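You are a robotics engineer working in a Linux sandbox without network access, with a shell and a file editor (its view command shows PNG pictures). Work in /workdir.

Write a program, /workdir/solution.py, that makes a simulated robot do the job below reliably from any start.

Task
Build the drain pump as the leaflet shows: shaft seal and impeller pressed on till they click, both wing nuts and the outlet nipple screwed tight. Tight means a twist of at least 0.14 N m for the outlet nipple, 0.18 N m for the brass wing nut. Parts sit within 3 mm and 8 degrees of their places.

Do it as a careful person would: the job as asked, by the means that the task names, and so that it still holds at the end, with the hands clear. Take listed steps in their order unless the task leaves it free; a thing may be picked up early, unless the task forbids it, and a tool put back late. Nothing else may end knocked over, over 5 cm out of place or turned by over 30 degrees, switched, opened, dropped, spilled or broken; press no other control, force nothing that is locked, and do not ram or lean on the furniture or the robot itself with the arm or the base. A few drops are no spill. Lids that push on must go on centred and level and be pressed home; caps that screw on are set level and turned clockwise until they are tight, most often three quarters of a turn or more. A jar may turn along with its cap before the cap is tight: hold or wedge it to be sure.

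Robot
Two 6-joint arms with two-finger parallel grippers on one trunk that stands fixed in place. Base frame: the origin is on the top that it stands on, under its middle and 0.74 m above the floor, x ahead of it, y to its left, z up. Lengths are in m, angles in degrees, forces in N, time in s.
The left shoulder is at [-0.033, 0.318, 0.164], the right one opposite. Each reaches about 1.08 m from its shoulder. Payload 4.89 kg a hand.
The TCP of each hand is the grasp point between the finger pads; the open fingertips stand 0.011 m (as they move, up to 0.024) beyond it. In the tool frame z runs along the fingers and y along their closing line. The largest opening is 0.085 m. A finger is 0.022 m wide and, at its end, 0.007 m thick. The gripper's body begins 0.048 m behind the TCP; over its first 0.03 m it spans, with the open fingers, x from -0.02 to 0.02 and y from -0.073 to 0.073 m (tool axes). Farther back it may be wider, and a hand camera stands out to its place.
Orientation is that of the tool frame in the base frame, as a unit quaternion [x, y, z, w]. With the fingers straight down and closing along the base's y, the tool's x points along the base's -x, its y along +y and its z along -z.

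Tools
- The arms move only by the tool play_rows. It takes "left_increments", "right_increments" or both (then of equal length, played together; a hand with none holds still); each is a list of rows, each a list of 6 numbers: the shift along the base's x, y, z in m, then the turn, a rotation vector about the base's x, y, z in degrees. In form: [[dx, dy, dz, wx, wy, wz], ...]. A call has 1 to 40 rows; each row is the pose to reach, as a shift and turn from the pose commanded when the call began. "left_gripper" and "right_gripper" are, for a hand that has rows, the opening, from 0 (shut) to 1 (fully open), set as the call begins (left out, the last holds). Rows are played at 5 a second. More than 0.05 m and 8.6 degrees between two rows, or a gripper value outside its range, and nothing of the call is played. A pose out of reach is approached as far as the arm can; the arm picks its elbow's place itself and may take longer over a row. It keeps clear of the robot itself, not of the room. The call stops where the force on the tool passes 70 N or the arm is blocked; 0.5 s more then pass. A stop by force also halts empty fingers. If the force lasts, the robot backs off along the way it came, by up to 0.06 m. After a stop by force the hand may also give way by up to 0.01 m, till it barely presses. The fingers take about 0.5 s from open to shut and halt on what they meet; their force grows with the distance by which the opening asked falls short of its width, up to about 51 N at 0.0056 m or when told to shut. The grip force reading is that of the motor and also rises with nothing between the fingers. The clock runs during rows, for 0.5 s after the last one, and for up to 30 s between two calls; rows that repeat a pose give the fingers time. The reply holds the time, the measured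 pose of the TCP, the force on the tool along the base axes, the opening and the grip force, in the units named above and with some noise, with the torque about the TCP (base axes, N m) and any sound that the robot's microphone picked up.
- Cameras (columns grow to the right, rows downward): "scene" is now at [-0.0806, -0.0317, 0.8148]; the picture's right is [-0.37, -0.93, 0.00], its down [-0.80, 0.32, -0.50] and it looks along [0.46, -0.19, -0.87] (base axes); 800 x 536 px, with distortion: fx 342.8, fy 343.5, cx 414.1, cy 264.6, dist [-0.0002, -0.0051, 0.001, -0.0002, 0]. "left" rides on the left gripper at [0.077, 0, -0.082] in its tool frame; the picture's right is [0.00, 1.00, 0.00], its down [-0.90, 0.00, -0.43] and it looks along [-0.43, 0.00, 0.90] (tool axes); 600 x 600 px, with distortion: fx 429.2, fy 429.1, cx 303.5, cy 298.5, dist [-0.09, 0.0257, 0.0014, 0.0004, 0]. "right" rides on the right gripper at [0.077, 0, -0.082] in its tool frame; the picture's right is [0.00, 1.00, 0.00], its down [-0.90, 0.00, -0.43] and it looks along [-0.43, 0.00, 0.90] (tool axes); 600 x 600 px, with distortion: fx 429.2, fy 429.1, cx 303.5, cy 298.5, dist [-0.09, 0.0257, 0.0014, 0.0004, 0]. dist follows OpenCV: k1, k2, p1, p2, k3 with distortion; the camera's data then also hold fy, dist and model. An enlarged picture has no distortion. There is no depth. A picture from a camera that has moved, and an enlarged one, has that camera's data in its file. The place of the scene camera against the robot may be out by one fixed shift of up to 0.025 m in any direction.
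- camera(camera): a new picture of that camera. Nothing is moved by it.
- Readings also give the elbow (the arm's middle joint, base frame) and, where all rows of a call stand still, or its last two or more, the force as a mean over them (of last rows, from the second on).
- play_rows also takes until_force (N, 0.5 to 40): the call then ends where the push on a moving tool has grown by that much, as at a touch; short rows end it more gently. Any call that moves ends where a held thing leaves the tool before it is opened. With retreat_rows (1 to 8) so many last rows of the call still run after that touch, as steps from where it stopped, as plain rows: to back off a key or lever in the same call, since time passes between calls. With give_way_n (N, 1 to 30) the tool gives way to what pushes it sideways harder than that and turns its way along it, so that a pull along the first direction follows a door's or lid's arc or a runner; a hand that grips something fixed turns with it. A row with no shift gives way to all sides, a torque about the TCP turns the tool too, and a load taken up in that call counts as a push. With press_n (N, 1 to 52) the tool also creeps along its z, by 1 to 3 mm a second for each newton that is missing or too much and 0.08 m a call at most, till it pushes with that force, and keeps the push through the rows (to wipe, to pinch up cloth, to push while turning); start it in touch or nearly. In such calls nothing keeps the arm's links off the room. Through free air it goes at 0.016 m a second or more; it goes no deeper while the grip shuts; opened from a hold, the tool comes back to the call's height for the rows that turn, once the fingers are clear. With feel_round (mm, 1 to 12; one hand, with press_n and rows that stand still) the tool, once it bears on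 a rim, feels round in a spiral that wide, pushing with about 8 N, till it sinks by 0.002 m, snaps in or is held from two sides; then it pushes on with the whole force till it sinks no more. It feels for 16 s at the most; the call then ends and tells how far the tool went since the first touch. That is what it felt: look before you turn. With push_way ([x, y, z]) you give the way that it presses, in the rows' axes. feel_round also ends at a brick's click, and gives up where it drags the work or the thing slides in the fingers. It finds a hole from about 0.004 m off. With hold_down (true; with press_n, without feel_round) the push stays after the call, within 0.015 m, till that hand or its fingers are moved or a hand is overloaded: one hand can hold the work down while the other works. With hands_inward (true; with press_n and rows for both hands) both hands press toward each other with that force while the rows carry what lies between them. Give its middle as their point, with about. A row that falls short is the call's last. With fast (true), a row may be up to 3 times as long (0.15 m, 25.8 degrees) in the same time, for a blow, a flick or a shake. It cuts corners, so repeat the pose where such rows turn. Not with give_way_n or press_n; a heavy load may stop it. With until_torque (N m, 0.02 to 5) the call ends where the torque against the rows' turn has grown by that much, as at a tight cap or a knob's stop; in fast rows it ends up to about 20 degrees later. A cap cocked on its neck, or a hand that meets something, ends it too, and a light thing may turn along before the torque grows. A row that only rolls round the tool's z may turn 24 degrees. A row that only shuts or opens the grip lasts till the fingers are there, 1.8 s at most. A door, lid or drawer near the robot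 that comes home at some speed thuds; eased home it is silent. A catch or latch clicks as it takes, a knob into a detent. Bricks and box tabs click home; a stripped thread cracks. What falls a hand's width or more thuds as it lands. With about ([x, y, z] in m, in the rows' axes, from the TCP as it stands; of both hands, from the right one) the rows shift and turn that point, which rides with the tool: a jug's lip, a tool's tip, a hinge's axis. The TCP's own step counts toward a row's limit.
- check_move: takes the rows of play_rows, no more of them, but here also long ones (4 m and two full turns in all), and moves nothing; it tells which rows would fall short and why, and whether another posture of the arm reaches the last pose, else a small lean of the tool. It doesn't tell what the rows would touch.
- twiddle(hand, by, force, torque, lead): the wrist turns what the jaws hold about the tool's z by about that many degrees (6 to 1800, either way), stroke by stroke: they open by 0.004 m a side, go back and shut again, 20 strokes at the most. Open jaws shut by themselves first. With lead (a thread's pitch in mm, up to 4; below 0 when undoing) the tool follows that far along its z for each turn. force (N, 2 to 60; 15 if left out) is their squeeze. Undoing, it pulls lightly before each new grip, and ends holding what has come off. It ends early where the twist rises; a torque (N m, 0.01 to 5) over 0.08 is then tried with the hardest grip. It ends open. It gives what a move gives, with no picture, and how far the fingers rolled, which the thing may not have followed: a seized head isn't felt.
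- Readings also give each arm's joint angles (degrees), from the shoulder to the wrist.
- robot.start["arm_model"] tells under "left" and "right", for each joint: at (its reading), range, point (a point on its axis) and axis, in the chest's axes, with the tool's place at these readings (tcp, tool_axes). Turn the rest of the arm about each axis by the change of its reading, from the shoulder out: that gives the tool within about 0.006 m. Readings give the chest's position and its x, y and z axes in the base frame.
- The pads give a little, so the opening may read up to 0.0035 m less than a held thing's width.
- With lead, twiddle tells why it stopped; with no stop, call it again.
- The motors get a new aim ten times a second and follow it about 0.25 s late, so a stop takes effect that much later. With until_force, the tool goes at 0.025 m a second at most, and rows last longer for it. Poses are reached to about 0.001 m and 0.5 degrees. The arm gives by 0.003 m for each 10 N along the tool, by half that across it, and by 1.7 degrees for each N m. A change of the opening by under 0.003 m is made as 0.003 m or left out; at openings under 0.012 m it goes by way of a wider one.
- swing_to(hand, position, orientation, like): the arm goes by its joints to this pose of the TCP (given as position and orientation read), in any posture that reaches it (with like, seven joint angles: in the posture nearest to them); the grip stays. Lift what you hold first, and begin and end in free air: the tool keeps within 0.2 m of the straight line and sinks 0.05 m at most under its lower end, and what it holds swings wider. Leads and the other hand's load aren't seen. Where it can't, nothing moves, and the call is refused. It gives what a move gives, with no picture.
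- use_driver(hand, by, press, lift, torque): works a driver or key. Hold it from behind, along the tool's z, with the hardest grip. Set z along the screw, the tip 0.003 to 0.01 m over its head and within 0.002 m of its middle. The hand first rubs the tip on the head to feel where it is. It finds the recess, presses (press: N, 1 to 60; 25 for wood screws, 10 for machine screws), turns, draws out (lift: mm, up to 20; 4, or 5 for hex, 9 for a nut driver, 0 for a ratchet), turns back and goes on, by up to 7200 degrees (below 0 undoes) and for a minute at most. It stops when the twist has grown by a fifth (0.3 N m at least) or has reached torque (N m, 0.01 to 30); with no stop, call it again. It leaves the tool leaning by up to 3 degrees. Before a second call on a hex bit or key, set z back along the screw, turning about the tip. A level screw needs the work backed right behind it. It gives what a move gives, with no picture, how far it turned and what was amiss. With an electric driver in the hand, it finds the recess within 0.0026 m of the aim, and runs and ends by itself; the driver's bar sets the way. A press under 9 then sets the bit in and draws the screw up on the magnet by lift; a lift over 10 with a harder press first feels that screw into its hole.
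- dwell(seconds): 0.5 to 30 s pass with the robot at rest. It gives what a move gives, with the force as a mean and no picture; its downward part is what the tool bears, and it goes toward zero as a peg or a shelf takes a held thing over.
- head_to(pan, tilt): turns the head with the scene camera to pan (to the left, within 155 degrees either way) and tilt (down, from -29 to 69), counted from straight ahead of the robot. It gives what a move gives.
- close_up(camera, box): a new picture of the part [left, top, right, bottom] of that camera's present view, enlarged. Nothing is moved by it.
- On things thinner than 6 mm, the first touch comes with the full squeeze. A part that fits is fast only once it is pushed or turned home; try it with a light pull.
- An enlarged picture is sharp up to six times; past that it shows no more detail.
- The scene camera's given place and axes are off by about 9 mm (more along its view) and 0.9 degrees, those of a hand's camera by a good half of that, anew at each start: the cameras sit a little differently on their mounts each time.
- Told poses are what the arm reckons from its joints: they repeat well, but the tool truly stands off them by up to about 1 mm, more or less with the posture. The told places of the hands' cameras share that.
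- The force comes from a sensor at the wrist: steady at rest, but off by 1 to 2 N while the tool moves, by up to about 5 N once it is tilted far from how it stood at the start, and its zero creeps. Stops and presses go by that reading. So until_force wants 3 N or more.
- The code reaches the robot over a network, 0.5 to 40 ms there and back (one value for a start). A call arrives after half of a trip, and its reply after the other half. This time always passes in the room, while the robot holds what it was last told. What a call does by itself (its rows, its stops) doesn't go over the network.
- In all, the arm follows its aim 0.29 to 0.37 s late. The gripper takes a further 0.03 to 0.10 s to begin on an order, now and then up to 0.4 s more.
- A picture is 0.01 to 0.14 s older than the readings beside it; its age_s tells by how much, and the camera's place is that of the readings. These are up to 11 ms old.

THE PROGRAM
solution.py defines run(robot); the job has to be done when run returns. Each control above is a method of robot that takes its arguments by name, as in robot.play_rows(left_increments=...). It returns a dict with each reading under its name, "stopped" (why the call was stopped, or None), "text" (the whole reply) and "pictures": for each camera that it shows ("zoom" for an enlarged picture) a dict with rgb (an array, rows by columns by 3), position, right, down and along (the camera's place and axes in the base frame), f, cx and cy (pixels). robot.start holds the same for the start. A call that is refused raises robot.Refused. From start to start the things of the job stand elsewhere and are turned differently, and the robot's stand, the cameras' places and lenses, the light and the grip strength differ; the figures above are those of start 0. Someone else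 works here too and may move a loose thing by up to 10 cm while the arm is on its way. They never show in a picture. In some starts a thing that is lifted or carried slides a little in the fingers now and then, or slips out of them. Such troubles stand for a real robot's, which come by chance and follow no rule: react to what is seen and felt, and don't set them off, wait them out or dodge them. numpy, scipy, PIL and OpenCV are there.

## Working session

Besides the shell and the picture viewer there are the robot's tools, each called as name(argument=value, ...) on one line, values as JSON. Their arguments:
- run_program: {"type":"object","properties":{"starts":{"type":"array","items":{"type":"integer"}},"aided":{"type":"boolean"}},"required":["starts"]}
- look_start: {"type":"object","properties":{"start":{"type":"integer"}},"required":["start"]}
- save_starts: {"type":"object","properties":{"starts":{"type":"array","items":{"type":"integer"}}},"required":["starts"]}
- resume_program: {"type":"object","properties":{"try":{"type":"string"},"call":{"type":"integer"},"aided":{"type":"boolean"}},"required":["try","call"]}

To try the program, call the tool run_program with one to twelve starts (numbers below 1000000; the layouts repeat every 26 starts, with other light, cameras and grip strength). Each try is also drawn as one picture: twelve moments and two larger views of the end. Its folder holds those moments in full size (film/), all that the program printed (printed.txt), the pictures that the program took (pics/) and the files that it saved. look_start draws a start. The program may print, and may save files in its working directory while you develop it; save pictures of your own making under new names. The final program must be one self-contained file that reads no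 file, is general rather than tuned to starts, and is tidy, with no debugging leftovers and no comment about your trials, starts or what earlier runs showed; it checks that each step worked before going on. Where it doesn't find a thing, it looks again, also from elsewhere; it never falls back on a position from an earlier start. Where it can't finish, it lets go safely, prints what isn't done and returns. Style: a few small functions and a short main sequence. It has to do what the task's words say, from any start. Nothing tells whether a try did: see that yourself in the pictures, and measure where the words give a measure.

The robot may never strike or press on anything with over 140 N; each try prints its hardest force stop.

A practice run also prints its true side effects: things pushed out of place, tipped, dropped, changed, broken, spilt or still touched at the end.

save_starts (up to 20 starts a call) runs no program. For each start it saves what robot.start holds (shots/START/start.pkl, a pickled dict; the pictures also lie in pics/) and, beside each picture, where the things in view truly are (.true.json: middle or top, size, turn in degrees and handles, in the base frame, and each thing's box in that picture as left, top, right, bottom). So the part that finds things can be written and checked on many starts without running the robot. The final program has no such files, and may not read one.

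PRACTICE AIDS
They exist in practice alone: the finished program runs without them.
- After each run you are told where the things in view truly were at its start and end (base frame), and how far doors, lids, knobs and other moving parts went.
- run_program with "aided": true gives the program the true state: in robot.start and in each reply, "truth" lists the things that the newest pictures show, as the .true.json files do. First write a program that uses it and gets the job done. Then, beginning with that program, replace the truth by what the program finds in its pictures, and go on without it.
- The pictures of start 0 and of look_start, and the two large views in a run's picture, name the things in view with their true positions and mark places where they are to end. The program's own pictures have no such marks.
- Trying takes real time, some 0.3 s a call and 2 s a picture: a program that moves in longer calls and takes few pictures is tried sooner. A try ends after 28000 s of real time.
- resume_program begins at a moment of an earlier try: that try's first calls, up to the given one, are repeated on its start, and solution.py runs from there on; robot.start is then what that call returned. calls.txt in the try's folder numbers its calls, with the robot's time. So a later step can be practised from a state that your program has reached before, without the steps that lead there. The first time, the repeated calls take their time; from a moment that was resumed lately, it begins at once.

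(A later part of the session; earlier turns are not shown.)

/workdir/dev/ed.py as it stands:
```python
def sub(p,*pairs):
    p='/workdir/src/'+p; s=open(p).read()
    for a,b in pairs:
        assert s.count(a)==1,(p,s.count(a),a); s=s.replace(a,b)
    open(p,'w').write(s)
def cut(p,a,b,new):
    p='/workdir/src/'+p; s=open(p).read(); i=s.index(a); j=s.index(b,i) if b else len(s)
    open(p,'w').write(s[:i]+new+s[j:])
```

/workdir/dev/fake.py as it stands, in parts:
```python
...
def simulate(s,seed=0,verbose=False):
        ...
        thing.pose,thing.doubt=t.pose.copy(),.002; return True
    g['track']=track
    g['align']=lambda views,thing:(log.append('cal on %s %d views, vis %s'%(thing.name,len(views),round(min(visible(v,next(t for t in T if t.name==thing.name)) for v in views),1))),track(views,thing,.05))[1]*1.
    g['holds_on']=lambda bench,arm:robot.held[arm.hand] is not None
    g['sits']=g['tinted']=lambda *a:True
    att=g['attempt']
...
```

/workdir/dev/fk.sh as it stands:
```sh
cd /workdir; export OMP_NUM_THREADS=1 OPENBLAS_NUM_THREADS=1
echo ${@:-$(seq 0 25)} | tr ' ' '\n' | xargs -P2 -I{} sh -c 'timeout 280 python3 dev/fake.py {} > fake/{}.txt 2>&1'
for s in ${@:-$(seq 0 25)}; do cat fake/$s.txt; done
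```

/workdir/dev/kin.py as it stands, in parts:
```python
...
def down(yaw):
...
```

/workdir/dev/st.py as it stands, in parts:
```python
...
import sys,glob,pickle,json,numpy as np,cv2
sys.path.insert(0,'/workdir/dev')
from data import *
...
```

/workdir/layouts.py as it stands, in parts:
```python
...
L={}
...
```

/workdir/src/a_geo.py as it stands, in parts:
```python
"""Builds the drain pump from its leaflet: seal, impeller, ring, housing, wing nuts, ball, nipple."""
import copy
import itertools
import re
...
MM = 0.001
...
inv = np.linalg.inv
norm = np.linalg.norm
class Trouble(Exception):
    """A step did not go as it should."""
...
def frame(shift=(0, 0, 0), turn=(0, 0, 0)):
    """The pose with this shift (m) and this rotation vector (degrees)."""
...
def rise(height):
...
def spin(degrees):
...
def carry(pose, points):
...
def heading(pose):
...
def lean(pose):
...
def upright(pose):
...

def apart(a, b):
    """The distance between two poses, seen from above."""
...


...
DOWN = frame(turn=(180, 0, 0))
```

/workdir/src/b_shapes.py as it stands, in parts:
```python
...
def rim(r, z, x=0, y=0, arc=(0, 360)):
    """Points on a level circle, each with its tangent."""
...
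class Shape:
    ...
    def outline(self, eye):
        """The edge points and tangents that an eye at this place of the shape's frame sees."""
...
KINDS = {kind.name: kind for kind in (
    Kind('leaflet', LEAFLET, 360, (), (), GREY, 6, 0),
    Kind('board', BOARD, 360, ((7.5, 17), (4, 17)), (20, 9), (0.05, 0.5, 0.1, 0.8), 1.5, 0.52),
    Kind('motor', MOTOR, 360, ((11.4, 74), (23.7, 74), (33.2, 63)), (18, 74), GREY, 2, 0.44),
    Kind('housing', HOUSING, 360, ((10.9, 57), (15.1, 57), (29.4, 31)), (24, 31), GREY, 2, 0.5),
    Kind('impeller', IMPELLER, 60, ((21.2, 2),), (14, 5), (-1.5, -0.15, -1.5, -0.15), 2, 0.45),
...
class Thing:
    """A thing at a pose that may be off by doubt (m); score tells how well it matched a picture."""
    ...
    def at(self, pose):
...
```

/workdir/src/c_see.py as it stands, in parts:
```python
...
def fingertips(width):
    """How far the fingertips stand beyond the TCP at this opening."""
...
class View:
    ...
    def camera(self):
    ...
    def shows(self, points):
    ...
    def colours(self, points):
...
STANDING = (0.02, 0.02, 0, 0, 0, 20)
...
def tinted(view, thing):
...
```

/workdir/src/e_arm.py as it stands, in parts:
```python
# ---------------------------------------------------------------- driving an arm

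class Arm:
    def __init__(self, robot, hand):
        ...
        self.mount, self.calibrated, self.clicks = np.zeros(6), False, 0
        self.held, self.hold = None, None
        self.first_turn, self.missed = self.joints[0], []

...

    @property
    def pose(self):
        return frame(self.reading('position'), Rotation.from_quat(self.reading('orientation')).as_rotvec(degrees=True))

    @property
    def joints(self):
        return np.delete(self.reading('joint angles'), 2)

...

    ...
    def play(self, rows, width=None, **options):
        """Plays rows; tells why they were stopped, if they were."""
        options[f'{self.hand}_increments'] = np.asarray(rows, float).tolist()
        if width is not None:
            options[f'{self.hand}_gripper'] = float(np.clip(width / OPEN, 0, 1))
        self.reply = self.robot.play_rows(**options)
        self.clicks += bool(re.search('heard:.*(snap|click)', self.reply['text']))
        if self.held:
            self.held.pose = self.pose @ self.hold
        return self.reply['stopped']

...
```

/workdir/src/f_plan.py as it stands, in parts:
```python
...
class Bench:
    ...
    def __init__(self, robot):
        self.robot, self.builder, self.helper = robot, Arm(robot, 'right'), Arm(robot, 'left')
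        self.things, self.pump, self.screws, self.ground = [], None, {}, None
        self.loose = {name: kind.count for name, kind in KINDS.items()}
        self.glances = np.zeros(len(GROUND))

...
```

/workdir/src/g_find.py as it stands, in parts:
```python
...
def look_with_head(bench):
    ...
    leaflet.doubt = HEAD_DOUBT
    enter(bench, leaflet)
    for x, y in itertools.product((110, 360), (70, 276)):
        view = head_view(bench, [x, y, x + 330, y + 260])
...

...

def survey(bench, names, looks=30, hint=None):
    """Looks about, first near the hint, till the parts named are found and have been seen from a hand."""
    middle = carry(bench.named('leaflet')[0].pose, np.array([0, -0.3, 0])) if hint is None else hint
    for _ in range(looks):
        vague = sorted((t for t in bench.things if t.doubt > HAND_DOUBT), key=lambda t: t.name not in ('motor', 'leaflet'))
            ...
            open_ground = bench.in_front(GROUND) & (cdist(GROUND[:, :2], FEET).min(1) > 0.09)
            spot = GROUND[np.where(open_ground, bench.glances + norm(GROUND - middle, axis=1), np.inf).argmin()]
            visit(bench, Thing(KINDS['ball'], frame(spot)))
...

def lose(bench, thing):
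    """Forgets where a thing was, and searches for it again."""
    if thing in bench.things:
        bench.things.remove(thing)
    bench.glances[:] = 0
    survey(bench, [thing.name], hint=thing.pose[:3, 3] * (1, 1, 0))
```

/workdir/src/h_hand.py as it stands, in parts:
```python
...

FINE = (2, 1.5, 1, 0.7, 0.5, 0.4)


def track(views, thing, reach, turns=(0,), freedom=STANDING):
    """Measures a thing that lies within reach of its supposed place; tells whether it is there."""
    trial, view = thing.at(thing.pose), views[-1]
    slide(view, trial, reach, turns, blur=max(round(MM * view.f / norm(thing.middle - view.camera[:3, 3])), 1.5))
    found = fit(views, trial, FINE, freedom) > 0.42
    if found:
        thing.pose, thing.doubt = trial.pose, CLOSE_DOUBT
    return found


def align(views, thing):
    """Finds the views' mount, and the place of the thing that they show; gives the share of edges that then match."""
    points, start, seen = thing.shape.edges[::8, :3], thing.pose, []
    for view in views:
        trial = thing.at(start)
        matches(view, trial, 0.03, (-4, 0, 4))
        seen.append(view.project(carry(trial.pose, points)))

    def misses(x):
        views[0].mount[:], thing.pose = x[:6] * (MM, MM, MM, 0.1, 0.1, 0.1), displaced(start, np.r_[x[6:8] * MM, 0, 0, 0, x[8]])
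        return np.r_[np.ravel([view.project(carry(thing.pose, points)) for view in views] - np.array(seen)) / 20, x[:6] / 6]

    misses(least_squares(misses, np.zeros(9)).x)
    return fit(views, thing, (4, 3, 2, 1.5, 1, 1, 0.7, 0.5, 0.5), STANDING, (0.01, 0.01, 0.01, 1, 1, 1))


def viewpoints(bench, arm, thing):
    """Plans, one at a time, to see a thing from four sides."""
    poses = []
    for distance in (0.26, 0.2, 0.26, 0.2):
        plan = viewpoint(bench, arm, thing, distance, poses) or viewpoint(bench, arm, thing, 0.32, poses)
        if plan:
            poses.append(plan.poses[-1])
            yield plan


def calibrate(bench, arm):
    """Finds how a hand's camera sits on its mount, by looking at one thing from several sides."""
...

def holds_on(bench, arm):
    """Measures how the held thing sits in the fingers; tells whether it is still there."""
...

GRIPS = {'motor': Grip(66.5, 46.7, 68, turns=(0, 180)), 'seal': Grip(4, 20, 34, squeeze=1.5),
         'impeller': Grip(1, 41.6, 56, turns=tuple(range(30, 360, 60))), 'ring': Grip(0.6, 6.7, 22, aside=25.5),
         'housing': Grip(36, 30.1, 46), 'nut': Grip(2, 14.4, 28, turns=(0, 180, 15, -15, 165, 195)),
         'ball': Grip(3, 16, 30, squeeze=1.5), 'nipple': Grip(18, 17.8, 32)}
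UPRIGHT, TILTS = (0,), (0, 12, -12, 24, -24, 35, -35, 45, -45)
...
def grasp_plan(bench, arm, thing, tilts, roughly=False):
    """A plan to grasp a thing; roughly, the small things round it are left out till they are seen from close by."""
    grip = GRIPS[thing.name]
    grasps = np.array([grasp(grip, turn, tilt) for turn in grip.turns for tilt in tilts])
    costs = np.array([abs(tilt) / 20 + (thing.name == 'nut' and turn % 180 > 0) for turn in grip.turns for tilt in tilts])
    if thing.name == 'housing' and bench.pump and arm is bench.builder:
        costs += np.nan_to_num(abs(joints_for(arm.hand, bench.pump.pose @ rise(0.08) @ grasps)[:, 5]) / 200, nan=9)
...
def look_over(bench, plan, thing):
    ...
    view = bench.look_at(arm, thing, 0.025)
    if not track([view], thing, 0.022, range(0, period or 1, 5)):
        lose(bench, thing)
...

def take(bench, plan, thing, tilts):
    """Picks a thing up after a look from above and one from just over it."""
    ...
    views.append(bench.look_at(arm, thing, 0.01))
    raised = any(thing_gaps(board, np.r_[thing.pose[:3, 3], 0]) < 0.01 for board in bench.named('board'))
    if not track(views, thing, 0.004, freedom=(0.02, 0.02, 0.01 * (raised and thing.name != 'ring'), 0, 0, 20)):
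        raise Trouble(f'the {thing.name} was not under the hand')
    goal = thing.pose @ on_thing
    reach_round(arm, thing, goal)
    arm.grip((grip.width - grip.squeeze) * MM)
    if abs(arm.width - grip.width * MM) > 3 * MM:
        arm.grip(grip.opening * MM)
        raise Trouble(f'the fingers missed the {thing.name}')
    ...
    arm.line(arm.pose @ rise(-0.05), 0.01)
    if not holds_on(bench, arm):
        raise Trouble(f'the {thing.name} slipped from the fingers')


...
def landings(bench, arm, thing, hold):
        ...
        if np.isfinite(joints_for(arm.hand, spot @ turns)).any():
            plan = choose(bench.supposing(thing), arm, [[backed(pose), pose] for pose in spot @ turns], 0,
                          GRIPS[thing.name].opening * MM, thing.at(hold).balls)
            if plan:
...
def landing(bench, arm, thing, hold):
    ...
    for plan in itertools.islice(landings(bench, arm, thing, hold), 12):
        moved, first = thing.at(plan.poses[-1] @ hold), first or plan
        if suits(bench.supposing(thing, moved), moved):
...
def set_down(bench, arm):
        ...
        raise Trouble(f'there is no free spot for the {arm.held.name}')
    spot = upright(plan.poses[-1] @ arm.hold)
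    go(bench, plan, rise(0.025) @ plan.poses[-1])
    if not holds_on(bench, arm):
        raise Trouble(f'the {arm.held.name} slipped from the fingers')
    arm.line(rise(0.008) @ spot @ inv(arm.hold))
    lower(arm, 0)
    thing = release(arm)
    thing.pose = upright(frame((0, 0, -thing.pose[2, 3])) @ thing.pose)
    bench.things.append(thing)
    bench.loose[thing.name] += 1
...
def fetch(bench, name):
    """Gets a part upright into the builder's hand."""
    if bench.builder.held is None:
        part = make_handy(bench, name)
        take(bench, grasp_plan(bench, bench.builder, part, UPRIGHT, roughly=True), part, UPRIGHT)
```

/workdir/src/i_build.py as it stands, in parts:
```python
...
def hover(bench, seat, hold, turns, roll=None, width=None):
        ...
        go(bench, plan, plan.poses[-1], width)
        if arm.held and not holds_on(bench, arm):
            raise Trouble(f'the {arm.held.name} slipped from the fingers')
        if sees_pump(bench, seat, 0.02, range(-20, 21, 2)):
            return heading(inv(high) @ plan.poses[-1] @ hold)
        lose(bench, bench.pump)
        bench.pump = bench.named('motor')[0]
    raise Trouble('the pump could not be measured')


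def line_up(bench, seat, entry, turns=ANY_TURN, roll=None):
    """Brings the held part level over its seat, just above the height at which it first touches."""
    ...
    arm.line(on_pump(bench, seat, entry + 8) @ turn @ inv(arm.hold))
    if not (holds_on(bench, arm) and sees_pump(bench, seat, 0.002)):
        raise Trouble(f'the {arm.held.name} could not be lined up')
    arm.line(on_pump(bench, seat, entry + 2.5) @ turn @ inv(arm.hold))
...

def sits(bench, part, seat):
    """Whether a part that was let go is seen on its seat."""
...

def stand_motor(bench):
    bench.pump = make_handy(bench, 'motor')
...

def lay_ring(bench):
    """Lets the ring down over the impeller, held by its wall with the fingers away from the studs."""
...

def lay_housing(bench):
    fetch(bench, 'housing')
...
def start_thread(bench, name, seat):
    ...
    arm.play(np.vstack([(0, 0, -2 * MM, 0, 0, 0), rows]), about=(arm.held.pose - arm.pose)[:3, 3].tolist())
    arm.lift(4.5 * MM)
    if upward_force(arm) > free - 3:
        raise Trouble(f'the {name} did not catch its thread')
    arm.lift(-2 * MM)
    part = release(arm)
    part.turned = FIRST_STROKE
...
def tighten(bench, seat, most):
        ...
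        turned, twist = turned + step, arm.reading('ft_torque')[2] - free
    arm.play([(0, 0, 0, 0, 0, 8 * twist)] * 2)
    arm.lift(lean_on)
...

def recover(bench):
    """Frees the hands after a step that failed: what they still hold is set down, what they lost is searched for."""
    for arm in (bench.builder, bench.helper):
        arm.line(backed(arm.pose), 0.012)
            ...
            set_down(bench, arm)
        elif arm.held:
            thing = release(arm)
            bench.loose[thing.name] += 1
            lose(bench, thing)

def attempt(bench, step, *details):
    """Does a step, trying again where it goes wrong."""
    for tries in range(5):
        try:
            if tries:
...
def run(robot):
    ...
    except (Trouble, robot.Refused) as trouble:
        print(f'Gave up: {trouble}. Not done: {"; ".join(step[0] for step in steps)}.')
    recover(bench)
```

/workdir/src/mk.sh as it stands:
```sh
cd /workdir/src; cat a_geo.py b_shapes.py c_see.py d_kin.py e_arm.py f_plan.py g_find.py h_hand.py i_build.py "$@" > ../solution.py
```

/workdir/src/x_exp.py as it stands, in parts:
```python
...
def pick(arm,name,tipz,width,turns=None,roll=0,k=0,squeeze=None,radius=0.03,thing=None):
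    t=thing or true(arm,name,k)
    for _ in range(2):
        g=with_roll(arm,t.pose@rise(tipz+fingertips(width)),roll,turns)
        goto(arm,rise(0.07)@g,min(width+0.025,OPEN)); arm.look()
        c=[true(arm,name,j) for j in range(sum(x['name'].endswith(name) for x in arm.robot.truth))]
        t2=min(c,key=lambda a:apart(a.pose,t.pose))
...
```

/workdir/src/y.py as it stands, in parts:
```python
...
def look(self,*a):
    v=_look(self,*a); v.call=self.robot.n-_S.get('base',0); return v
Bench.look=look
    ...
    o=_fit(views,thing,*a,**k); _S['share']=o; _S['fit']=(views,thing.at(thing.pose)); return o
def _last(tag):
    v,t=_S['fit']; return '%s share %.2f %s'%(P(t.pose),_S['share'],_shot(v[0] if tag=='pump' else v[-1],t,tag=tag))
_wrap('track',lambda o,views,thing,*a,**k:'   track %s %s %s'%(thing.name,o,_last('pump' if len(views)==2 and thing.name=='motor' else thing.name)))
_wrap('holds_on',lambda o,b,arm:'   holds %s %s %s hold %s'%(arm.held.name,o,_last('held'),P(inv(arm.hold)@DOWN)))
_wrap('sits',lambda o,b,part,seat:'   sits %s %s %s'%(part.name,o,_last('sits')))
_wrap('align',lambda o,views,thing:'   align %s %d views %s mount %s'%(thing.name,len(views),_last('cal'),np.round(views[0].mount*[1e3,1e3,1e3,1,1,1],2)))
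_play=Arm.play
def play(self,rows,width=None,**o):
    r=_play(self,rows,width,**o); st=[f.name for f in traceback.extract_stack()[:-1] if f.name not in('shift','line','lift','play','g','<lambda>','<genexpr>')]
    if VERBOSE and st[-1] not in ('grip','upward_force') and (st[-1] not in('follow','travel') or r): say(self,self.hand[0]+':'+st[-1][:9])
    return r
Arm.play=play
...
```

```bash
cd /workdir && cp -r src src_bak_030 && cat > /tmp/e1.py <<'EOF'
import sys; sys.path.insert(0,'/workdir/dev')
from ed import *
sub('e_arm.py',
("        self.held, self.hold = None, None\n","        self.held, self.hold, self.asked = None, None, OPEN\n"),
("""    @property
    def load(self):""","""    @property
    def holding(self):
        \"\"\"Whether the held thing still keeps the fingers apart.\"\"\"
        return self.held is not None and self.width > self.asked + 0.8 * MM

    @property
    def load(self):"""),
("""        options[f'{self.hand}_increments'] = np.asarray(rows, float).tolist()
        if width is not None:
            options[f'{self.hand}_gripper'] = float(np.clip(width / OPEN, 0, 1))
""","""        options[f'{self.hand}_increments'], carried = np.asarray(rows, float).tolist(), self.holding
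        if width is not None:
            self.asked = float(np.clip(width, 0, OPEN))
            options[f'{self.hand}_gripper'] = self.asked / OPEN
"""),
("        if self.held:\n            self.held.pose","        if carried:\n            self.held.pose"))

sub('f_plan.py',("        self.things, self.pump, self.screws, self.ground = [], None, {}, None\n",
"        self.things, self.pump, self.screws, self.ground, self.hint = [], None, {}, None, None\n"))
sub('g_find.py',
("""def survey(bench, names, looks=30, hint=None):
    \"\"\"Looks about, first near the hint, till the parts named are found and have been seen from a hand.\"\"\"
    middle = carry(bench.named('leaflet')[0].pose, np.array([0, -0.3, 0])) if hint is None else hint
""","""def survey(bench, names, looks=30):
    \"\"\"Looks about, first near the bench's hint, till the parts named are found and have been seen from a hand.\"\"\"
"""),
("bench.glances + norm(GROUND - middle, axis=1)","bench.glances + norm(GROUND - bench.hint, axis=1)"),
("    enter(bench, leaflet)\n","    bench.hint = carry(leaflet.pose, np.array([0, -0.3, 0]))\n    enter(bench, leaflet)\n"))
cut('g_find.py','def lose(',None,'''def lose(bench, thing):
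    """Forgets where a thing was; the next search begins there."""
    if thing in bench.things:
        bench.things.remove(thing)
    bench.glances[:], bench.hint = 0, thing.pose[:3, 3] * (1, 1, 0)
''')

cut('h_hand.py','FINE = (','def align(','''FINE = (2, 1.5, 1, 0.7, 0.5, 0.4)
RAISED, LEANING = (0.02, 0.02, 0.02, 0, 0, 20), (0.02, 0.02, 0.02, 20, 20, 20)


def fitted(views, thing, reach, turns, freedom=STANDING, reaches=FINE):
    """A twin of a thing, fitted to the views within reach of its supposed place and scored by the share that matches."""
    view, trials = views[-1], [thing.at(thing.pose), thing.at(thing.pose)]
    slide(view, trials[0], reach, turns, blur=max(round(MM * view.f / norm(thing.middle - view.camera[:3, 3])), 1.5))
    for trial in trials:
        trial.score = fit(views, trial, reaches, freedom)
    return max(trials, key=lambda trial: trial.score)


def accept(thing, twin):
    if twin.score > 0.42:
        thing.pose, thing.doubt = twin.pose, CLOSE_DOUBT
    return twin.score > 0.42


def track(views, thing, reach, turns=(0,), freedom=STANDING):
    """Measures a thing that lies within reach of its supposed place; tells whether it is there."""
    return accept(thing, fitted(views, thing, reach, turns, freedom))


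def locate(views, thing, reach, turns=(0,)):
    """Like track, for a loose thing: if it matches badly as standing, it may lie on another one, level or leaning."""
    view = views[-1]
    ray, count = view.camera[:3, 3] - thing.middle, len(view.outline(thing)[0]) + 1

    def guess(height):
        return thing.at(frame(ray / ray[2] * (height - thing.pose[2, 3])) @ upright(thing.pose))

    trials = [fitted(views, guess(height), reach, turns) for height in {0, thing.kind.floor}]
    if max(trial.score for trial in trials) < 0.68 and thing.name != 'motor':
        for height, (freedom, handicap) in itertools.product((0, 7, 13, 19), ((RAISED, 0.08), (LEANING, 0.16))):
            trial = fitted(views, guess(height * MM), reach, turns, freedom, (5, 4, 3, 2, 2) + FINE)
            trial.score = trial.score * min(len(view.outline(trial)[0]) / count, 1) - handicap
            if -2 * MM < trial.pose[2, 3] < 0.03 and tinted(view, trial):
                trials.append(trial)
    return accept(thing, max(trials, key=lambda trial: trial.score))


''')
cut('h_hand.py','def holds_on(','# ------','''def measure_hold(bench, arm):
    """Measures how the held thing sits in the fingers; tells whether it is seen there."""
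    thing, axes = arm.held, arm.pose[:3, :3]
    views = [bench.look(arm, thing.middle, thing.shape.radius + 0.008)]
    for drop, reaches in ((0, FINE), (3, (3,) + FINE), (7, (3,) + FINE), (11, (3,) + FINE)):
        trial = thing.at(rise(-drop * MM) @ thing.pose)
        if fit(views, trial, reaches, (0.0015, 0.0007, 0.003, 2, 5, 4), axes=axes) > 0.5:
            if lean(trial.pose) < 1.5:
                trial.pose = upright(trial.pose)
                fit(views, trial, FINE[-3:], (0.001, 0.001, 0.001, 0, 0, 2))
            thing.pose, arm.hold = trial.pose, inv(arm.pose) @ trial.pose
            return True
    return False


def check_hold(bench, arm, closely=False):
    """Makes sure that the held thing is still there; the limp ring is only felt, the others are measured too."""
    if not arm.holding:
        raise Trouble(f'the {arm.held.name} slipped from the fingers')
    if arm.held.name != 'ring' and not measure_hold(bench, arm) and closely:
        raise Trouble(f'the {arm.held.name} sits askew in the fingers')


''')
sub('h_hand.py',
("'seal': Grip(4, 20, 34, squeeze=1.5)","'seal': Grip(3.3, 20, 34, squeeze=3.5)"),
("'ring': Grip(0.6, 6.7, 22, aside=25.5)","'ring': Grip(1.5, 6.7, 14, aside=25.5)"),
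("'ball': Grip(3, 16, 30, squeeze=1.5)","'ball': Grip(1, 16, 30)"),
("""    grip = GRIPS[thing.name]
    grasps = np.array([grasp(grip, turn, tilt) for turn in grip.turns for tilt in tilts])
    costs = np.array([abs(tilt) / 20 + (thing.name == 'nut' and turn % 180 > 0) for turn in grip.turns for tilt in tilts])
""","""    grip, ways = GRIPS[thing.name], list(itertools.product(GRIPS[thing.name].turns, tilts))
    grasps = np.array([grasp(grip, turn, tilt) for turn, tilt in ways])
    costs = np.array([abs(tilt) / 20 + (thing.name in ('nut', 'ring') and turn % 180 > 0) for turn, tilt in ways])
    if thing.name == 'ring' and bench.named('board'):
        grasps = spin(heading(bench.named('board')[0].pose) - heading(thing.pose) + 90) @ grasps
"""),
("    if not track([view], thing, 0.022, range(0, period or 1, 5)):","    if not locate([view], thing, 0.022, range(0, period or 1, 5)):"),
("""    raised = any(thing_gaps(board, np.r_[thing.pose[:3, 3], 0]) < 0.01 for board in bench.named('board'))
    if not track(views, thing, 0.004, freedom=(0.02, 0.02, 0.01 * (raised and thing.name != 'ring'), 0, 0, 20)):
""","""    if not locate(views, thing, 0.004):
"""),
("""    goal = thing.pose @ on_thing
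    reach_round(arm, thing, goal)
    arm.grip((grip.width - grip.squeeze) * MM)
    if abs(arm.width - grip.width * MM) > 3 * MM:
""","""    reach_round(arm, thing, thing.pose @ on_thing)
    if thing.name == 'ring':
        on_thing = rise(-reach_deeper(arm)) @ on_thing
    arm.grip((grip.width - grip.squeeze) * MM)
    if abs(arm.width - grip.width * MM) > 3.5 * MM:
"""),
("""    if not holds_on(bench, arm):
        raise Trouble(f'the {thing.name} slipped from the fingers')
""","    check_hold(bench, arm)\n"),
("def take(bench","""def reach_deeper(arm):
    \"\"\"Draws the finger inside the ring off the rail that it lies on, and goes down as far as there is room; gives how far.\"\"\"
    arm.shift(np.r_[-5 * MM * arm.pose[:3, 1], 0, 0, 0])
    height = arm.pose[2, 3]
    arm.lift(-7 * MM, 0.0025, until_force=4)
    return height - arm.pose[2, 3]


def take(bench"""),
("""            plan = choose(bench.supposing(thing), arm, [[backed(pose), pose] for pose in spot @ turns], 0,
""","""            plan = choose(bench.supposing(thing), arm, [[backed(pose), pose] for pose in rise(0.007) @ spot @ turns], 0,
"""),
("moved, first = thing.at(plan.poses[-1] @ hold), first or plan","moved, first = thing.at(on_table(plan.poses[-1] @ hold)), first or plan"),
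("""    spot = upright(plan.poses[-1] @ arm.hold)
    go(bench, plan, rise(0.025) @ plan.poses[-1])
    if not holds_on(bench, arm):
        raise Trouble(f'the {arm.held.name} slipped from the fingers')
    arm.line(rise(0.008) @ spot @ inv(arm.hold))
""","""    spot = on_table(plan.poses[-1] @ arm.hold)
    go(bench, plan, rise(0.02) @ plan.poses[-1])
    check_hold(bench, arm)
    arm.line(rise(0.012) @ spot @ inv(arm.hold))
"""),
("    thing.pose = upright(frame((0, 0, -thing.pose[2, 3])) @ thing.pose)\n","    thing.pose = on_table(thing.pose)\n"),
("    lower(arm, 0)\n","    lower(arm, -4 * MM)\n"),
("""    if bench.builder.held is None:
        part = make_handy(bench, name)
        take(bench, grasp_plan(bench, bench.builder, part, UPRIGHT, roughly=True), part, UPRIGHT)
""","""    part = make_handy(bench, name)
    take(bench, grasp_plan(bench, bench.builder, part, UPRIGHT, roughly=True), part, UPRIGHT)
"""))
sub('a_geo.py',("def apart(","def on_table(pose):\n    return frame(pose[:3, 3] * (1, 1, 0), (0, 0, heading(pose)))\n\n\ndef apart("))

sub('i_build.py',
("""        if arm.held and not holds_on(bench, arm):
            raise Trouble(f'the {arm.held.name} slipped from the fingers')
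""","""        if arm.held:
            check_hold(bench, arm)
"""),
("""        lose(bench, bench.pump)
        bench.pump = bench.named('motor')[0]
""","""        lose(bench, bench.pump)
        survey(bench, ['motor'])
        if not bench.named('motor'):
            break
        bench.pump = bench.named('motor')[0]
"""),
("""    if not (holds_on(bench, arm) and sees_pump(bench, seat, 0.002)):
""","""    check_hold(bench, arm, closely=True)
    if not sees_pump(bench, seat, 0.002):
"""))
cut('i_build.py','def sits(','def stand_motor','')
cut('i_build.py','def lay_ring(','def lay_housing','''def red_on_seat(bench):
    """The share of the ring's seat that the builder's camera sees as red."""
    seat, shares = on_pump(bench, RING_SEAT), []
    view = bench.look(bench.builder, seat[:3, 3], 0.04)
    view.screens = [bench.pump]
    for radius in (25.4, 28):
        points = carry(seat, rim(radius, 5)[:, :3] * MM)
        red, green, _ = view.colours(points[None])[0].T
        shown = view.shows(points)
        shares.append(np.sum(shown & (2 * np.log(red / green) > 0.4)) / max(shown.sum(), 12))
    return min(shares)


def settle_ring(bench, turn):
    """Centres a ring that hangs askew, from inside and from outside, and presses it down."""
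    arm, above = bench.builder, 115
    turn = spin(hover(bench, RING_SEAT, inv(rise(fingertips(0.03)) @ DOWN), (turn, turn + 180), width=0.03))
    for first, then, height in ((12, 35, 97.5), (74, 58.6, 66.5), (50, 50, 69)):
        start = on_pump(bench, RING_SEAT, above) @ turn @ rise(fingertips(then * MM)) @ DOWN
        arm.line(start, width=first * MM)
        arm.lift((height - above) * MM, 0.005, until_force=6)
        arm.grip(then * MM)
        arm.grip(first * MM)
        arm.line(start)
    arm.lift(0.025, width=0.07)


def lay_ring(bench):
    """Lets the ring down over the impeller, held by its wall with the fingers away from the studs, and settles it."""
    arm = bench.builder
    if not bench.named('ring'):
        hover(bench, RING_SEAT, inv(rise(0.04) @ DOWN), ANY_TURN, width=OPEN)
    if bench.named('ring') or red_on_seat(bench) < 0.1:
        fetch(bench, 'ring')
        level = heading(inv(arm.hold) @ DOWN)
        line_up(bench, RING_SEAT, 103, (-level, 180 - level))
        lower(arm, 0.097, force=4)
        lose(bench, release(arm))
    bench.loose['ring'] = 1
    for turn in (45, 135, 45, 135):
        share = red_on_seat(bench)
        if share > 0.96:
            bench.loose['ring'] = 0
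            return add(bench, Thing(KINDS['ring'], frame()), RING_SEAT)
        if share > 0.1:
            settle_ring(bench, turn)
    raise Trouble('the ring does not lie round the boss')


''')
sub('i_build.py',
("""    arm.lift(4.5 * MM)
    if upward_force(arm) > free - 3:
        raise Trouble(f'the {name} did not catch its thread')
    arm.lift(-2 * MM)
""","""    for _ in range(4):
        arm.lift(2.5 * MM)
        pull = free - upward_force(arm)
        if pull > 3:
            break
    else:
        raise Trouble(f'the {name} did not catch its thread')
    arm.lift(-0.3 * MM * pull)
"""),
("8 * twist","5 * twist"),
("range(5):\n        try","range(8):\n        try"))
cut('i_build.py','def recover(','def attempt(','''def free_hands(bench):
    """Draws the hands back; what they still hold is set down, what they lost is to be searched for."""
    for arm in (bench.builder, bench.helper):
        arm.line(backed(arm.pose), 0.012)
        if arm.holding:
            set_down(bench, arm)
        elif arm.held:
            bench.loose[arm.held.name] += 1
            lose(bench, release(arm))


def recover(bench):
    """Gets ready to try a step again; a pump that is still open is stood ready anew."""
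    free_hands(bench)
    if bench.pump and bench.loose['ring']:
        stand_motor(bench)


def withdraw(bench):
    """Ends with the hands empty, if they can be emptied, and high."""
    with contextlib.suppress(Trouble):
        attempt(bench, free_hands)
    for arm in (bench.builder, bench.helper):
        arm.lift(max(0.3 - arm.pose[2, 3], 0))


''')
sub('i_build.py',("    recover(bench)\n\n" if False else "\".join(step[0] for step in steps)}.')\n    recover(bench)","\".join(step[0] for step in steps)}.')\n    withdraw(bench)"))
sub('a_geo.py',("import copy\n","import contextlib\nimport copy\n"))
EOF
python3 /tmp/e1.py && tail -60 src/i_build.py
```

```text
            bench.loose[arm.held.name] += 1
            lose(bench, release(arm))


def recover(bench):
    """Gets ready to try a step again; a pump that is still open is stood ready anew."""
    free_hands(bench)
    if bench.pump and bench.loose['ring']:
        stand_motor(bench)


def withdraw(bench):
    """Ends with the hands empty, if they can be emptied, and high."""
    with contextlib.suppress(Trouble):
        attempt(bench, free_hands)
    for arm in (bench.builder, bench.helper):
        arm.lift(max(0.3 - arm.pose[2, 3], 0))


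def attempt(bench, step, *details):
    """Does a step, trying again where it goes wrong."""
    for tries in range(8):
        try:
            if tries:
                recover(bench)
            return step(bench, *details)
        except Trouble as trouble:
            last = trouble
    raise last


STEPS = (('raise the hands', raise_hands),
         ('find the parts', find_parts),
         ('stand the motor ready', stand_motor),
         ('put the seal on', lay_on_shaft, 'seal', SEAL_SEAT),
         ('press the seal home', press_home, SEAL_SEAT, 12),
         ('put the impeller on', lay_on_shaft, 'impeller', IMPELLER_SEAT),
         ('press the impeller home', press_home, IMPELLER_SEAT, 13),
         ('lay the ring round the boss', lay_ring),
         ('put the housing on', lay_housing),
         ('start the first wing nut', start_thread, 'nut', NUT_SEATS[0]),
         ('run the first wing nut down', run_down, NUT_SEATS[0], 1870),
         ('start the second wing nut', start_thread, 'nut', NUT_SEATS[1]),
         ('run the second wing nut down', run_down, NUT_SEATS[1], 1870),
         ('tighten the wing nuts', tighten_nuts),
         ('put the ball in', lay_ball),
         ('start the nipple', start_thread, 'nipple', NIPPLE_SEAT),
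         ('run the nipple down', run_down, NIPPLE_SEAT, 800),
         ('tighten the nipple', tighten_nipple))


def run(robot):
    bench, steps = Bench(robot), list(STEPS)
    try:
        while steps:
            attempt(bench, *steps[0][1:])
            steps.pop(0)
    except (Trouble, robot.Refused) as trouble:
        print(f'Gave up: {trouble}. Not done: {"; ".join(step[0] for step in steps)}.')
    withdraw(bench)
```

```bash
cd /workdir && cat > /tmp/e2.py <<'EOF'
import sys; sys.path.insert(0,'/workdir/dev')
from ed import *
sub('i_build.py',
("""        if not bench.named('motor'):
            break
        bench.pump""","""        if not bench.named('motor'):
            bench.things.append(bench.pump)
        bench.pump"""),
("""    with contextlib.suppress(Trouble):
        attempt(bench, free_hands)
""","""    for _ in range(2):
        with contextlib.suppress(Trouble):
            free_hands(bench)
"""))
sub('../dev/fake.py',("-.0045)","-.0025)"),("g['track']=track","g['track']=g['locate']=track"),
("g['holds_on']=lambda","g['measure_hold']=lambda"),("g['sits']=g['tinted']=lambda *a:True","g['tinted']=lambda *a:True; g['red_on_seat']=lambda b:1.*any(t.name=='ring' and t.mounted for t in T)"))
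cut('y.py',"def _last(tag):","_wrap('align'","""def _last(tag):
    v,t=_S['fit']; return '%s share %.2f %s'%(P(t.pose),_S['share'],_shot(v[0] if tag=='pump' else v[-1],t,tag=tag))
def _accepted(o,thing,twin):
    v=_S['fit'][0]; _S['fit']=(v,twin); _S['share']=twin.score
    return '   track %s %s %s'%(thing.name,o,_last('pump' if len(v)==2 and thing.name=='motor' else thing.name))
_wrap('accept',_accepted)
_wrap('measure_hold',lambda o,b,arm:'   holds %s %s %s hold %s'%(arm.held.name,o,_last('held'),P(inv(arm.hold)@DOWN)))
def _red(o,b):
    _S['fit']=([_S['view']],Thing(KINDS['ring'],on_pump(b,RING_SEAT))); _S['share']=o; return '   red '+_last('red')
_wrap('red_on_seat',_red)
""")
sub('y.py',("v.call=self.robot.n-_S.get('base',0); return v","v.call=self.robot.n-_S.get('base',0); _S['view']=v; return v"))
EOF
python3 /tmp/e2.py && sh dev/fk.sh > fake/all.txt 2>&1; cut -c1-330 fake/all.txt | sed -e 's/turns {[^}]*}//' -e 's/cal on [a-z]* . views, vis ...; //g' -e 's/find_parts t=[0-9]*; //' -e 's/stand_motor t=[0-9]*//'
```

```text
L0 t=572 pics=99 cpu=9 motor [0.347, -0.405] r=0.29  {}
    ; take seal by right tilt 12; put seal [0.14 0.15] by right; take impeller by right tilt 35; put impeller [0.14 0.15] by right
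L1 t=555 pics=100 cpu=9 motor [0.337, -0.413] r=0.28  {}
    ; take impeller by right tilt 24; put impeller [ 0.23 -0.18] by right; take nipple by right tilt 12; put nipple [ 0.26 -0.21] by right
L2 t=720 pics=121 cpu=21 motor [0.311, -0.342] r=0.26  {}
    ; take seal by right tilt 24; put seal [ 0.14 -0.12] by right; UNSEEN ring 0.17; take impeller by right tilt 12; put impeller [ 0.23 -0.18] by right; take nut by right tilt 12; put nut [ 0.41 -0.51] by right; take ball by right ti
L3 t=226 pics=95 cpu=58 motor [0.257, -0.524] r=0.22  {}
    TROUBLE find_parts: the left arm has no free way; TROUBLE find_parts: the left arm has no free way; TROUBLE find_parts: the left arm has no free way; TROUBLE find_parts: the left arm has no free way; TROUBLE find_parts: the left arm has no free way; TROUBLE find_parts: the left arm has no free way; TROUBLE find_parts: the le
L4 t=340 pics=66 cpu=7 motor [0.216, 0.003] r=0.45  {}
    ; take impeller by right tilt 12; put impeller [ 0.17 -0.15] by right; take ring by right tilt 12; put ring [0.11 0.13] by right; take housing by right tilt 12; put housing [ 0.17 -0.18] by right; TROUBLE start_thread('nut',): neither hand can move the nut; TROU
L5 t=622 pics=105 cpu=14 motor [0.297, -0.376] r=0.24  {}
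    take motor by right tilt 0; put motor [0.23 0.12] by right; ; take seal by right tilt 12; put seal [ 0.23 -0.06] by right; take impeller by right tilt 24; put impeller [ 0.29 -0.24] by right; take ring by right tilt 12; put ring [ 0.17 -0.15] by right
L6 t=521 pics=95 cpu=7 motor [0.298, -0.252] r=0.29  {}
    ; take impeller by right tilt 12; put impeller [0.2  0.09] by right
L7 t=492 pics=91 cpu=6 motor [0.347, -0.416] r=0.29  {}
    ; UNSEEN nut 0.00
L8 t=792 pics=132 cpu=18 motor [0.173, -0.295] r=0.17  {}
    take motor by left tilt 0; put motor [0.14 0.18] by left; ; take seal by right tilt 35; put seal [ 0.35 -0.39] by right; UNSEEN nut 0.00
L9 t=546 pics=97 cpu=8 motor [0.327, -0.36] r=0.27  {}
    ; take impeller by right tilt 12; put impeller [ 0.26 -0.18] by right; take ball by right tilt 12; put ball [0.2  0.06] by right
L10 t=393 pics=73 cpu=8 motor [0.197, 0.079] r=0.52  {'right-arm': (0.01, 'lay_housing', 236)}
    ; UNSEEN nut 0.00; take ring by right tilt 24; put ring [ 0.17 -0.15] by right; take housing by left tilt 12; put housing [0.2  0.27] by left; take nut by right tilt 35; put nut [ 0.17 -0.09] by right; TROUBLE start_thread('nut',):
L11 t=706 pics=117 cpu=14 motor [0.141, -0.276] r=0.17  {}
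    take motor by left tilt 0; put motor [ 0.17 -0.09] by left; ; take seal by right tilt 35; put seal [0.05 0.21] by right; take impeller by right tilt 12; put impeller [-0.07 -0.15] by right; UNSEEN ball 0.00; take ring by left tilt
L12 t=591 pics=103 cpu=10 motor [0.245, -0.417] r=0.19  {}
    take motor by left tilt 0; put motor [ 0.32 -0.3 ] by left; ; take ball by right tilt 24; put ball [0.2 0. ] by right
L13 t=619 pics=110 cpu=12 motor [0.225, -0.172] r=0.30  {}
    ; take nut by left tilt 0; put nut [ 0.35 -0.3 ] by left; UNSEEN nipple 0.00; take ball by left tilt 0; put ball [ 0.35 -0.3 ] by left; take nipple by right tilt 35; put nipple [ 0.35 -0.39] by right
L14 t=559 pics=99 cpu=9 motor [0.379, -0.487] r=0.33  {}
    ; take impeller by right tilt 12; put impeller [ 0.29 -0.21] by right; take ball by right tilt 24; put ball [ 0.17 -0.15] by right
L15 t=608 pics=103 cpu=10 motor [0.296, -0.278] r=0.28  {}
    ; take seal by right tilt 35; put seal [ 0.2  -0.15] by right; UNSEEN ball 0.00; UNSEEN nut 0.00; take nut by right tilt 12; put nut [ 0.53 -0.66] by right; take nipple by right tilt 24; put nipple [ 0.35 -0.45] by right
L16 t=611 pics=106 cpu=13 motor [0.379, -0.539] r=0.34  {}
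    ; take seal by right tilt 12; put seal [ 0.35 -0.24] by right; take impeller by left tilt 12; put impeller [0.23 0.  ] by left; take nut by right tilt 12; put nut [ 0.35 -0.27] by right
L17 t=603 pics=101 cpu=11 motor [0.256, -0.409] r=0.20  {}
    take motor by left tilt 0; put motor [0.17 0.18] by left; ; UNSEEN impeller 0.13; take impeller by right tilt 24; put impeller [ 0.2  -0.15] by right
L18 t=589 pics=98 cpu=13 motor [0.227, -0.313] r=0.20  {}
    take motor by right tilt 12; put motor [0.23 0.15] by right; ; UNSEEN nut 0.00; take impeller by right tilt 12; put impeller [ 0.29 -0.24] by right
L19 t=659 pics=108 cpu=13 motor [0.213, -0.339] r=0.17  {}
    take motor by left tilt 0; put motor [0.23 0.12] by left; ; take impeller by right tilt 24; put impeller [ 0.26 -0.21] by right; take nut by right tilt 12; put nut [ 0.35 -0.39] by right; take ball by right tilt 24; put ball [ 0.35
L20 t=21 pics=16 cpu=10 motor [0.322, -0.326] r=0.28  {}
    TROUBLE find_parts: the right arm has no free way; CRASH py", line 110, in simulate
    try: g['run'](robot)
         ~~~~~~~~^^^^^^^
  File "i_build", line 385, in run
  File "/workdir/dev/fake.py", line 107, in attempt
    return att(bench,wrapped,*d)
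  File "i_build", line 355, in attempt
  File "/workdir/dev/fake.py", line 103, in wrapped
    try: step(bench,*d)
         ~~~~^^^^^^^^^^
  File "i_build", line 315, in find_parts
  File "g_find", line 107, in survey
  File "g_find", line 98, in visit
  File "g_find", line 88, in go
  File "f_plan", line 139, in travel
  File "e_arm", line 73, in follow
  File "e_arm", line 44, in play
  File "/workdir/dev/fake.py", line 62, in play_rows
    assert np.isfinite(q).all(),('unreachable',h,r.step,r.q[h].round(),p[:3,3])
           ~~~~~~~~~~~~~~~~~~^^
AssertionError: ('unreachable', 'right', 'find_parts', array([ 54., -47., 111.,  97.,  98.,  25.]), array([ 0.13054577, -0.16868731,  0.51379747]))

L21 t=632 pics=107 cpu=13 motor [0.246, -0.392] r=0.19  {}
    take motor by left tilt 0; put motor [0.26 0.12] by left; ; take seal by right tilt 12; put seal [ 0.29 -0.21] by right; take impeller by right tilt 24; put impeller [ 0.29 -0.24] by right
L22 t=565 pics=98 cpu=8 motor [0.319, -0.353] r=0.27  {}
    ; UNSEEN ring 0.11; take seal by right tilt 12; put seal [0.2  0.03] by right; take impeller by right tilt 24; put impeller [0.2  0.03] by right
L23 t=561 pics=99 cpu=8 motor [0.354, -0.29] r=0.32  {}
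    ; take seal by right tilt 12; put seal [ 0.53 -0.36] by right; UNSEEN housing 0.07; take impeller by right tilt 35; put impeller [0.2  0.03] by right; UNSEEN nipple 0.00
L24 t=537 pics=97 cpu=8 motor [0.341, -0.311] r=0.30  {}
    ; take seal by right tilt 24; put seal [ 0.35 -0.51] by right; UNSEEN ball 0.00; take nut by right tilt 12; put nut [ 0.35 -0.48] by right
L25 t=626 pics=109 cpu=11 motor [0.218, -0.371] r=0.17  {}
    take motor by left tilt 12; put motor [ 0.35 -0.33] by left; ; take seal by right tilt 12; put seal [ 0.47 -0.48] by right; take impeller by right tilt 35; put impeller [0.2  0.06] by right; take ball by right tilt 12; put ball [0.
```

```bash
cd /workdir && for s in 3 4 10; do cut -c1-1500 fake/$s.txt; done; grep -l "Gave\|TROUBLE\|CRASH" fake/[0-9]*.txt; python3 -c "
from layouts import L
for s in (3,4,10,20):
    print(s,[(t['name'].split()[-1],[round(x,3) for x in t['centre'][:2]]) for t in L[s]])"; cat dev/plot.py
```

```text
L3 t=226 pics=95 cpu=58 motor [0.257, -0.524] r=0.22 turns {'left': [23, 135], 'right': [-96, -93]} {}
    TROUBLE find_parts: the left arm has no free way; TROUBLE find_parts: the left arm has no free way; TROUBLE find_parts: the left arm has no free way; TROUBLE find_parts: the left arm has no free way; TROUBLE find_parts: the left arm has no free way; TROUBLE find_parts: the left arm has no free way; TROUBLE find_parts: the left arm has no free way; TROUBLE find_parts: the left arm has no free way; Gave up: the left arm has no free way. Not done: find the parts; stand the motor ready; put the seal on; press
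L4 t=340 pics=66 cpu=7 motor [0.216, 0.003] r=0.45 turns {'left': [-39, 30], 'right': [24, 78]} {}
    find_parts t=23; cal on motor 4 views, vis 1.0; stand_motor t=38; take impeller by right tilt 12; put impeller [ 0.17 -0.15] by right; take ring by right tilt 12; put ring [0.11 0.13] by right; take housing by right tilt 12; put housing [ 0.17 -0.18] by right; TROUBLE start_thread('nut',): neither hand can move the nut; TROUBLE start_thread('nut',): neither hand can move the nut; TROUBLE start_thread('nut',): neither hand can move the nut; TROUBLE start_thread('nut',): neither hand can move the nut; TROUBLE start_thread('nut',): neither hand can move the nut; TROUBLE start_thread('nut',): neither hand can move the nut; TROUBLE start_thread('nut',): neither hand can move the nut; TROUBLE start_thread('nut',): neither hand can move the nut; Gave up: neither hand can move the nut. Not done: start the second wing nut; run the second wing nut down; tig
L10 t=393 pics=73 cpu=8 motor [0.197, 0.079] r=0.52 turns {'left': [-37, 32], 'right': [5, 81]} {'right-arm': (0.01, 'lay_housing', 236)}
    find_parts t=32; cal on motor 4 views, vis 1.0; stand_motor t=48; UNSEEN nut 0.00; take ring by right tilt 24; put ring [ 0.17 -0.15] by right; cal on motor 4 views, vis 1.0; take housing by left tilt 12; put housing [0.2  0.27] by left; take nut by right tilt 35; put nut [ 0.17 -0.09] by right; TROUBLE start_thread('nut',): neither hand can move the nut; TROUBLE start_thread('nut',): neither hand can move the nut; TROUBLE start_thread('nut',): neither hand can move the nut; TROUBLE start_thread('nut',): neither hand can move the nut; TROUBLE start_thread('nut',): neither hand can move the nut; TROUBLE start_thread('nut',): neither hand can move the nut; TROUBLE start_thread('nut',): neither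 hand can move the nut; TROUBLE start_thread('nut',): neither hand can move the nut; Gave up: neither hand can move the nut. Not done: start the second wing nut; run the second wing nut down; tig
fake/10.txt
fake/20.txt
fake/3.txt
fake/4.txt
3 [('motor', [0.257, -0.524]), ('ring', [0.16, -0.153]), ('housing', [0.647, -0.384]), ('ball', [0.101, -0.111]), ('seal', [0.293, -0.373]), ('impeller', [0.255, -0.271]), ('nut', [0.365, -0.333]), ('nut', [0.373, -0.474]), ('nipple', [0.53, -0.514]), ('leaflet', [0.408, -0.092]), ('board', [0.176, -0.179])]
4 [('motor', [0.216, 0.003]), ('ring', [-0.047, -0.217]), ('housing', [0.008, 0.147]), ('ball', [0.139, -0.119]), ('seal', [0.132, 0.116]), ('impeller', [0.078, -0.182]), ('nut', [0.031, 0.283]), ('nut', [0.194, 0.14]), ('nipple', [0.126, 0.213])]
10 [('motor', [0.197, 0.079]), ('ring', [-0.034, -0.263]), ('housing', [0.167, 0.303]), ('ball', [0.105, -0.037]), ('seal', [0.273, -0.132]), ('impeller', [0.174, -0.097]), ('nut', [0.096, 0.016]), ('nut', [0.044, 0.282]), ('nipple', [0.067, 0.127])]
20 [('motor', [0.322, -0.326]), ('ring', [0.16, -0.08]), ('housing', [0.509, -0.395]), ('ball', [0.148, 0.012]), ('seal', [0.241, -0.189]), ('impeller', [0.178, -0.211]), ('nut', [0.693, -0.561]), ('nut', [0.288, -0.518]), ('nipple', [0.356, -0.642]), ('leaflet', [0.499, -0.108]), ('board', [0.183, -0.1])]
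from st import *
def plot(b,name,extra=()):
    im=np.full((900,900,3),255,np.uint8); px=lambda p:(int(450-p[1]*550),int(620-p[0]*550))
    for p in b.ground: cv2.circle(im,px(p),1,(200,200,200),-1)
    for f in G.FEET: cv2.circle(im,px(f),int(.064*550),(0,0,0),1)
    for t in b.things:
        for p in G.carry(t.pose,t.shape.edges[:,:3]): cv2.circle(im,px(p),1,(0,0,200),-1)
    for p in extra: cv2.circle(im,px(p),3,(0,160,0),-1)
    cv2.imwrite(name,im)
```

```bash
cd /workdir && cat > dev/why.py <<'EOF'
import sys; sys.path.insert(0,'/workdir/dev')
from fake import *
np.set_printoptions(precision=3,suppress=True,linewidth=170)
def why(g,b,arm,thing,tilts=None):
    G=type('G',(),g); grip=G.GRIPS[thing.name]; tilts=tilts or G.TILTS
    print(arm.hand,'range',G.turn_range(b,arm),'now',arm.joints.round())
    rows=[]
    for turn in grip.turns:
        for tilt in tilts:
            pose=thing.pose@G.grasp(grip,turn,tilt); q=G.joints_for(arm.hand,np.array([G.backed(pose),pose]))
            if not np.isfinite(q).all(): continue
            balls=G.body(arm.hand,q,grip.opening*.001); lw=G.leeway(balls,b.things,[thing]); i=np.unravel_index(lw.argmin(),lw.shape)
            per={t.name:G.thing_gaps(t,balls[i]).round(3) for t in b.things if t is not thing}; k=min(per,key=per.get)
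            o=b.other(arm); best=max((G.ball_gaps(balls,G.body(o.hand,w,o.width)[0]).min(),w[0]) for c,w in G.waiting_places(b,o))
            rows.append((min(lw.min(),best[0]-.03),turn,tilt,q[1].round(),round(lw.min(),3),i,k,per[k],np.round(best,3)))
    for r in sorted(rows,key=lambda r:-r[0])[:4]: print('  ',r)
if __name__=='__main__':
    g,robot,T=simulate(int(sys.argv[1])); b=robot.bench
    for t in b.named(sys.argv[2]):
        print(t.pose[:3,3],t.doubt)
        for arm in (b.builder,b.helper): why(g,b,arm,t)
EOF
(python3 dev/why.py 4 nut | tail -n +3 & python3 dev/why.py 10 nut | tail -n +3 > /tmp/o10; wait; cat /tmp/o10) | sed 's/np.float64//g;s/np.int64//g'
```

```text
[0.031 0.283 0.   ] 0.002
right range ((-168), (168)) now [ 46. -14. 109.  95.  90.  87.]
   ((-0.008880785776388095), 0, -24, array([ 78.,  35., 105., 162.,  81., -21.]), (-0.006), ((1), (42)), 'leaflet', (0.133), array([  0.021, -38.9  ]))
   ((-0.017626341580701668), 15, -35, array([ 73.,  36., 111., 174.,  67., -38.]), (-0.018), ((1), (42)), 'motor', (0.101), array([  0.028, -38.9  ]))
   ((-0.017626341580701668), 195, 35, array([ 73.,  36., 111., 174.,  67., 142.]), (-0.018), ((1), (42)), 'motor', (0.101), array([  0.017, -38.9  ]))
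   ((-0.018519000994110597), -15, -24, array([ 81.,  35., 105., 164.,  88.,  -5.]), (-0.019), ((1), (42)), 'leaflet', (0.113), array([  0.035, -38.9  ]))
left range ((-38.9), (36.00823705811948)) now [  0. -24.  98.  74.  90.   0.]
   ((-0.006290567766540179), -15, -35, array([ 70., -11., 151., 108., 103., 160.]), (-0.006), ((1), (9)), 'leaflet', (0.022), array([   0.345, -150.   ]))
   ((-0.006290567766540179), 165, 35, array([ 70., -11., 151., 108., 103., -20.]), (-0.006), ((1), (9)), 'leaflet', (0.022), array([   0.345, -150.   ]))
   ((-0.013281782199425819), -15, -24, array([ 65., -25., 157., 111., 101., 153.]), (-0.013), ((1), (9)), 'leaflet', (0.015), array([   0.41, -150.  ]))
   ((-0.014498553927852629), 180, 45, array([ 64.,  -1., 146., 101., 101., -11.]), (-0.014), ((1), (9)), 'leaflet', (0.014), array([  0.296, 150.   ]))
[0.041 0.28  0.   ] 0.012
right range ((-168), (168)) now [62.  9. 88. 96. 90. 85.]
   ((-0.011837835519900447), 180, -45, array([  65.,   40.,   95.,  128.,   45., -100.]), (0.017), ((1), (53)), 'motor', (0.07), array([ 0.018, 15.   ]))
   ((-0.014746937951375674), 165, -45, array([ 65.,  38., 104., 150.,  46., -79.]), (-0.005), ((1), (40)), 'motor', (0.0), array([ 0.015, 15.   ]))
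   ((-0.02765057134534419), 15, -35, array([ 93.,  45.,  82., 122., 125.,  97.]), (-0.027), ((0), (52)), 'leaflet', (-0.022), array([  0.002, -36.8  ]))
   ((-0.02765057134534419), 195, 35, array([ 93.,  45.,  82., 122., 125., -83.]), (-0.019), ((0), (31)), 'leaflet', (0.217), array([  0.002, -36.8  ]))
left range ((-36.8), (34.00843286202564)) now [  0. -24.  98.  74.  90.   0.]
   ((-0.02844523378663799), -15, 45, array([ 31.,  -8., 152.,  99.,  91.,  -1.]), (-0.028), ((1), (53)), 'leaflet', (0.144), array([  0.479, 150.   ]))
   ((-0.05485864469854081), -15, 35, array([ 31., -22., 156., 100.,  91.,  -2.]), (-0.055), ((1), (53)), 'leaflet', (0.125), array([  0.502, 150.   ]))
   ((-0.05571051783859274), 0, 45, array([ 19., -14., 155.,  97.,  89.,   1.]), (-0.056), ((1), (53)), 'leaflet', (0.146), array([  0.495, 150.   ]))
   ((-0.07966416903845458), 0, 35, array([ 19., -29., 159.,  95.,  89.,   1.]), (-0.08), ((1), (53)), 'leaflet', (0.124), array([  0.533, 150.   ]))
```

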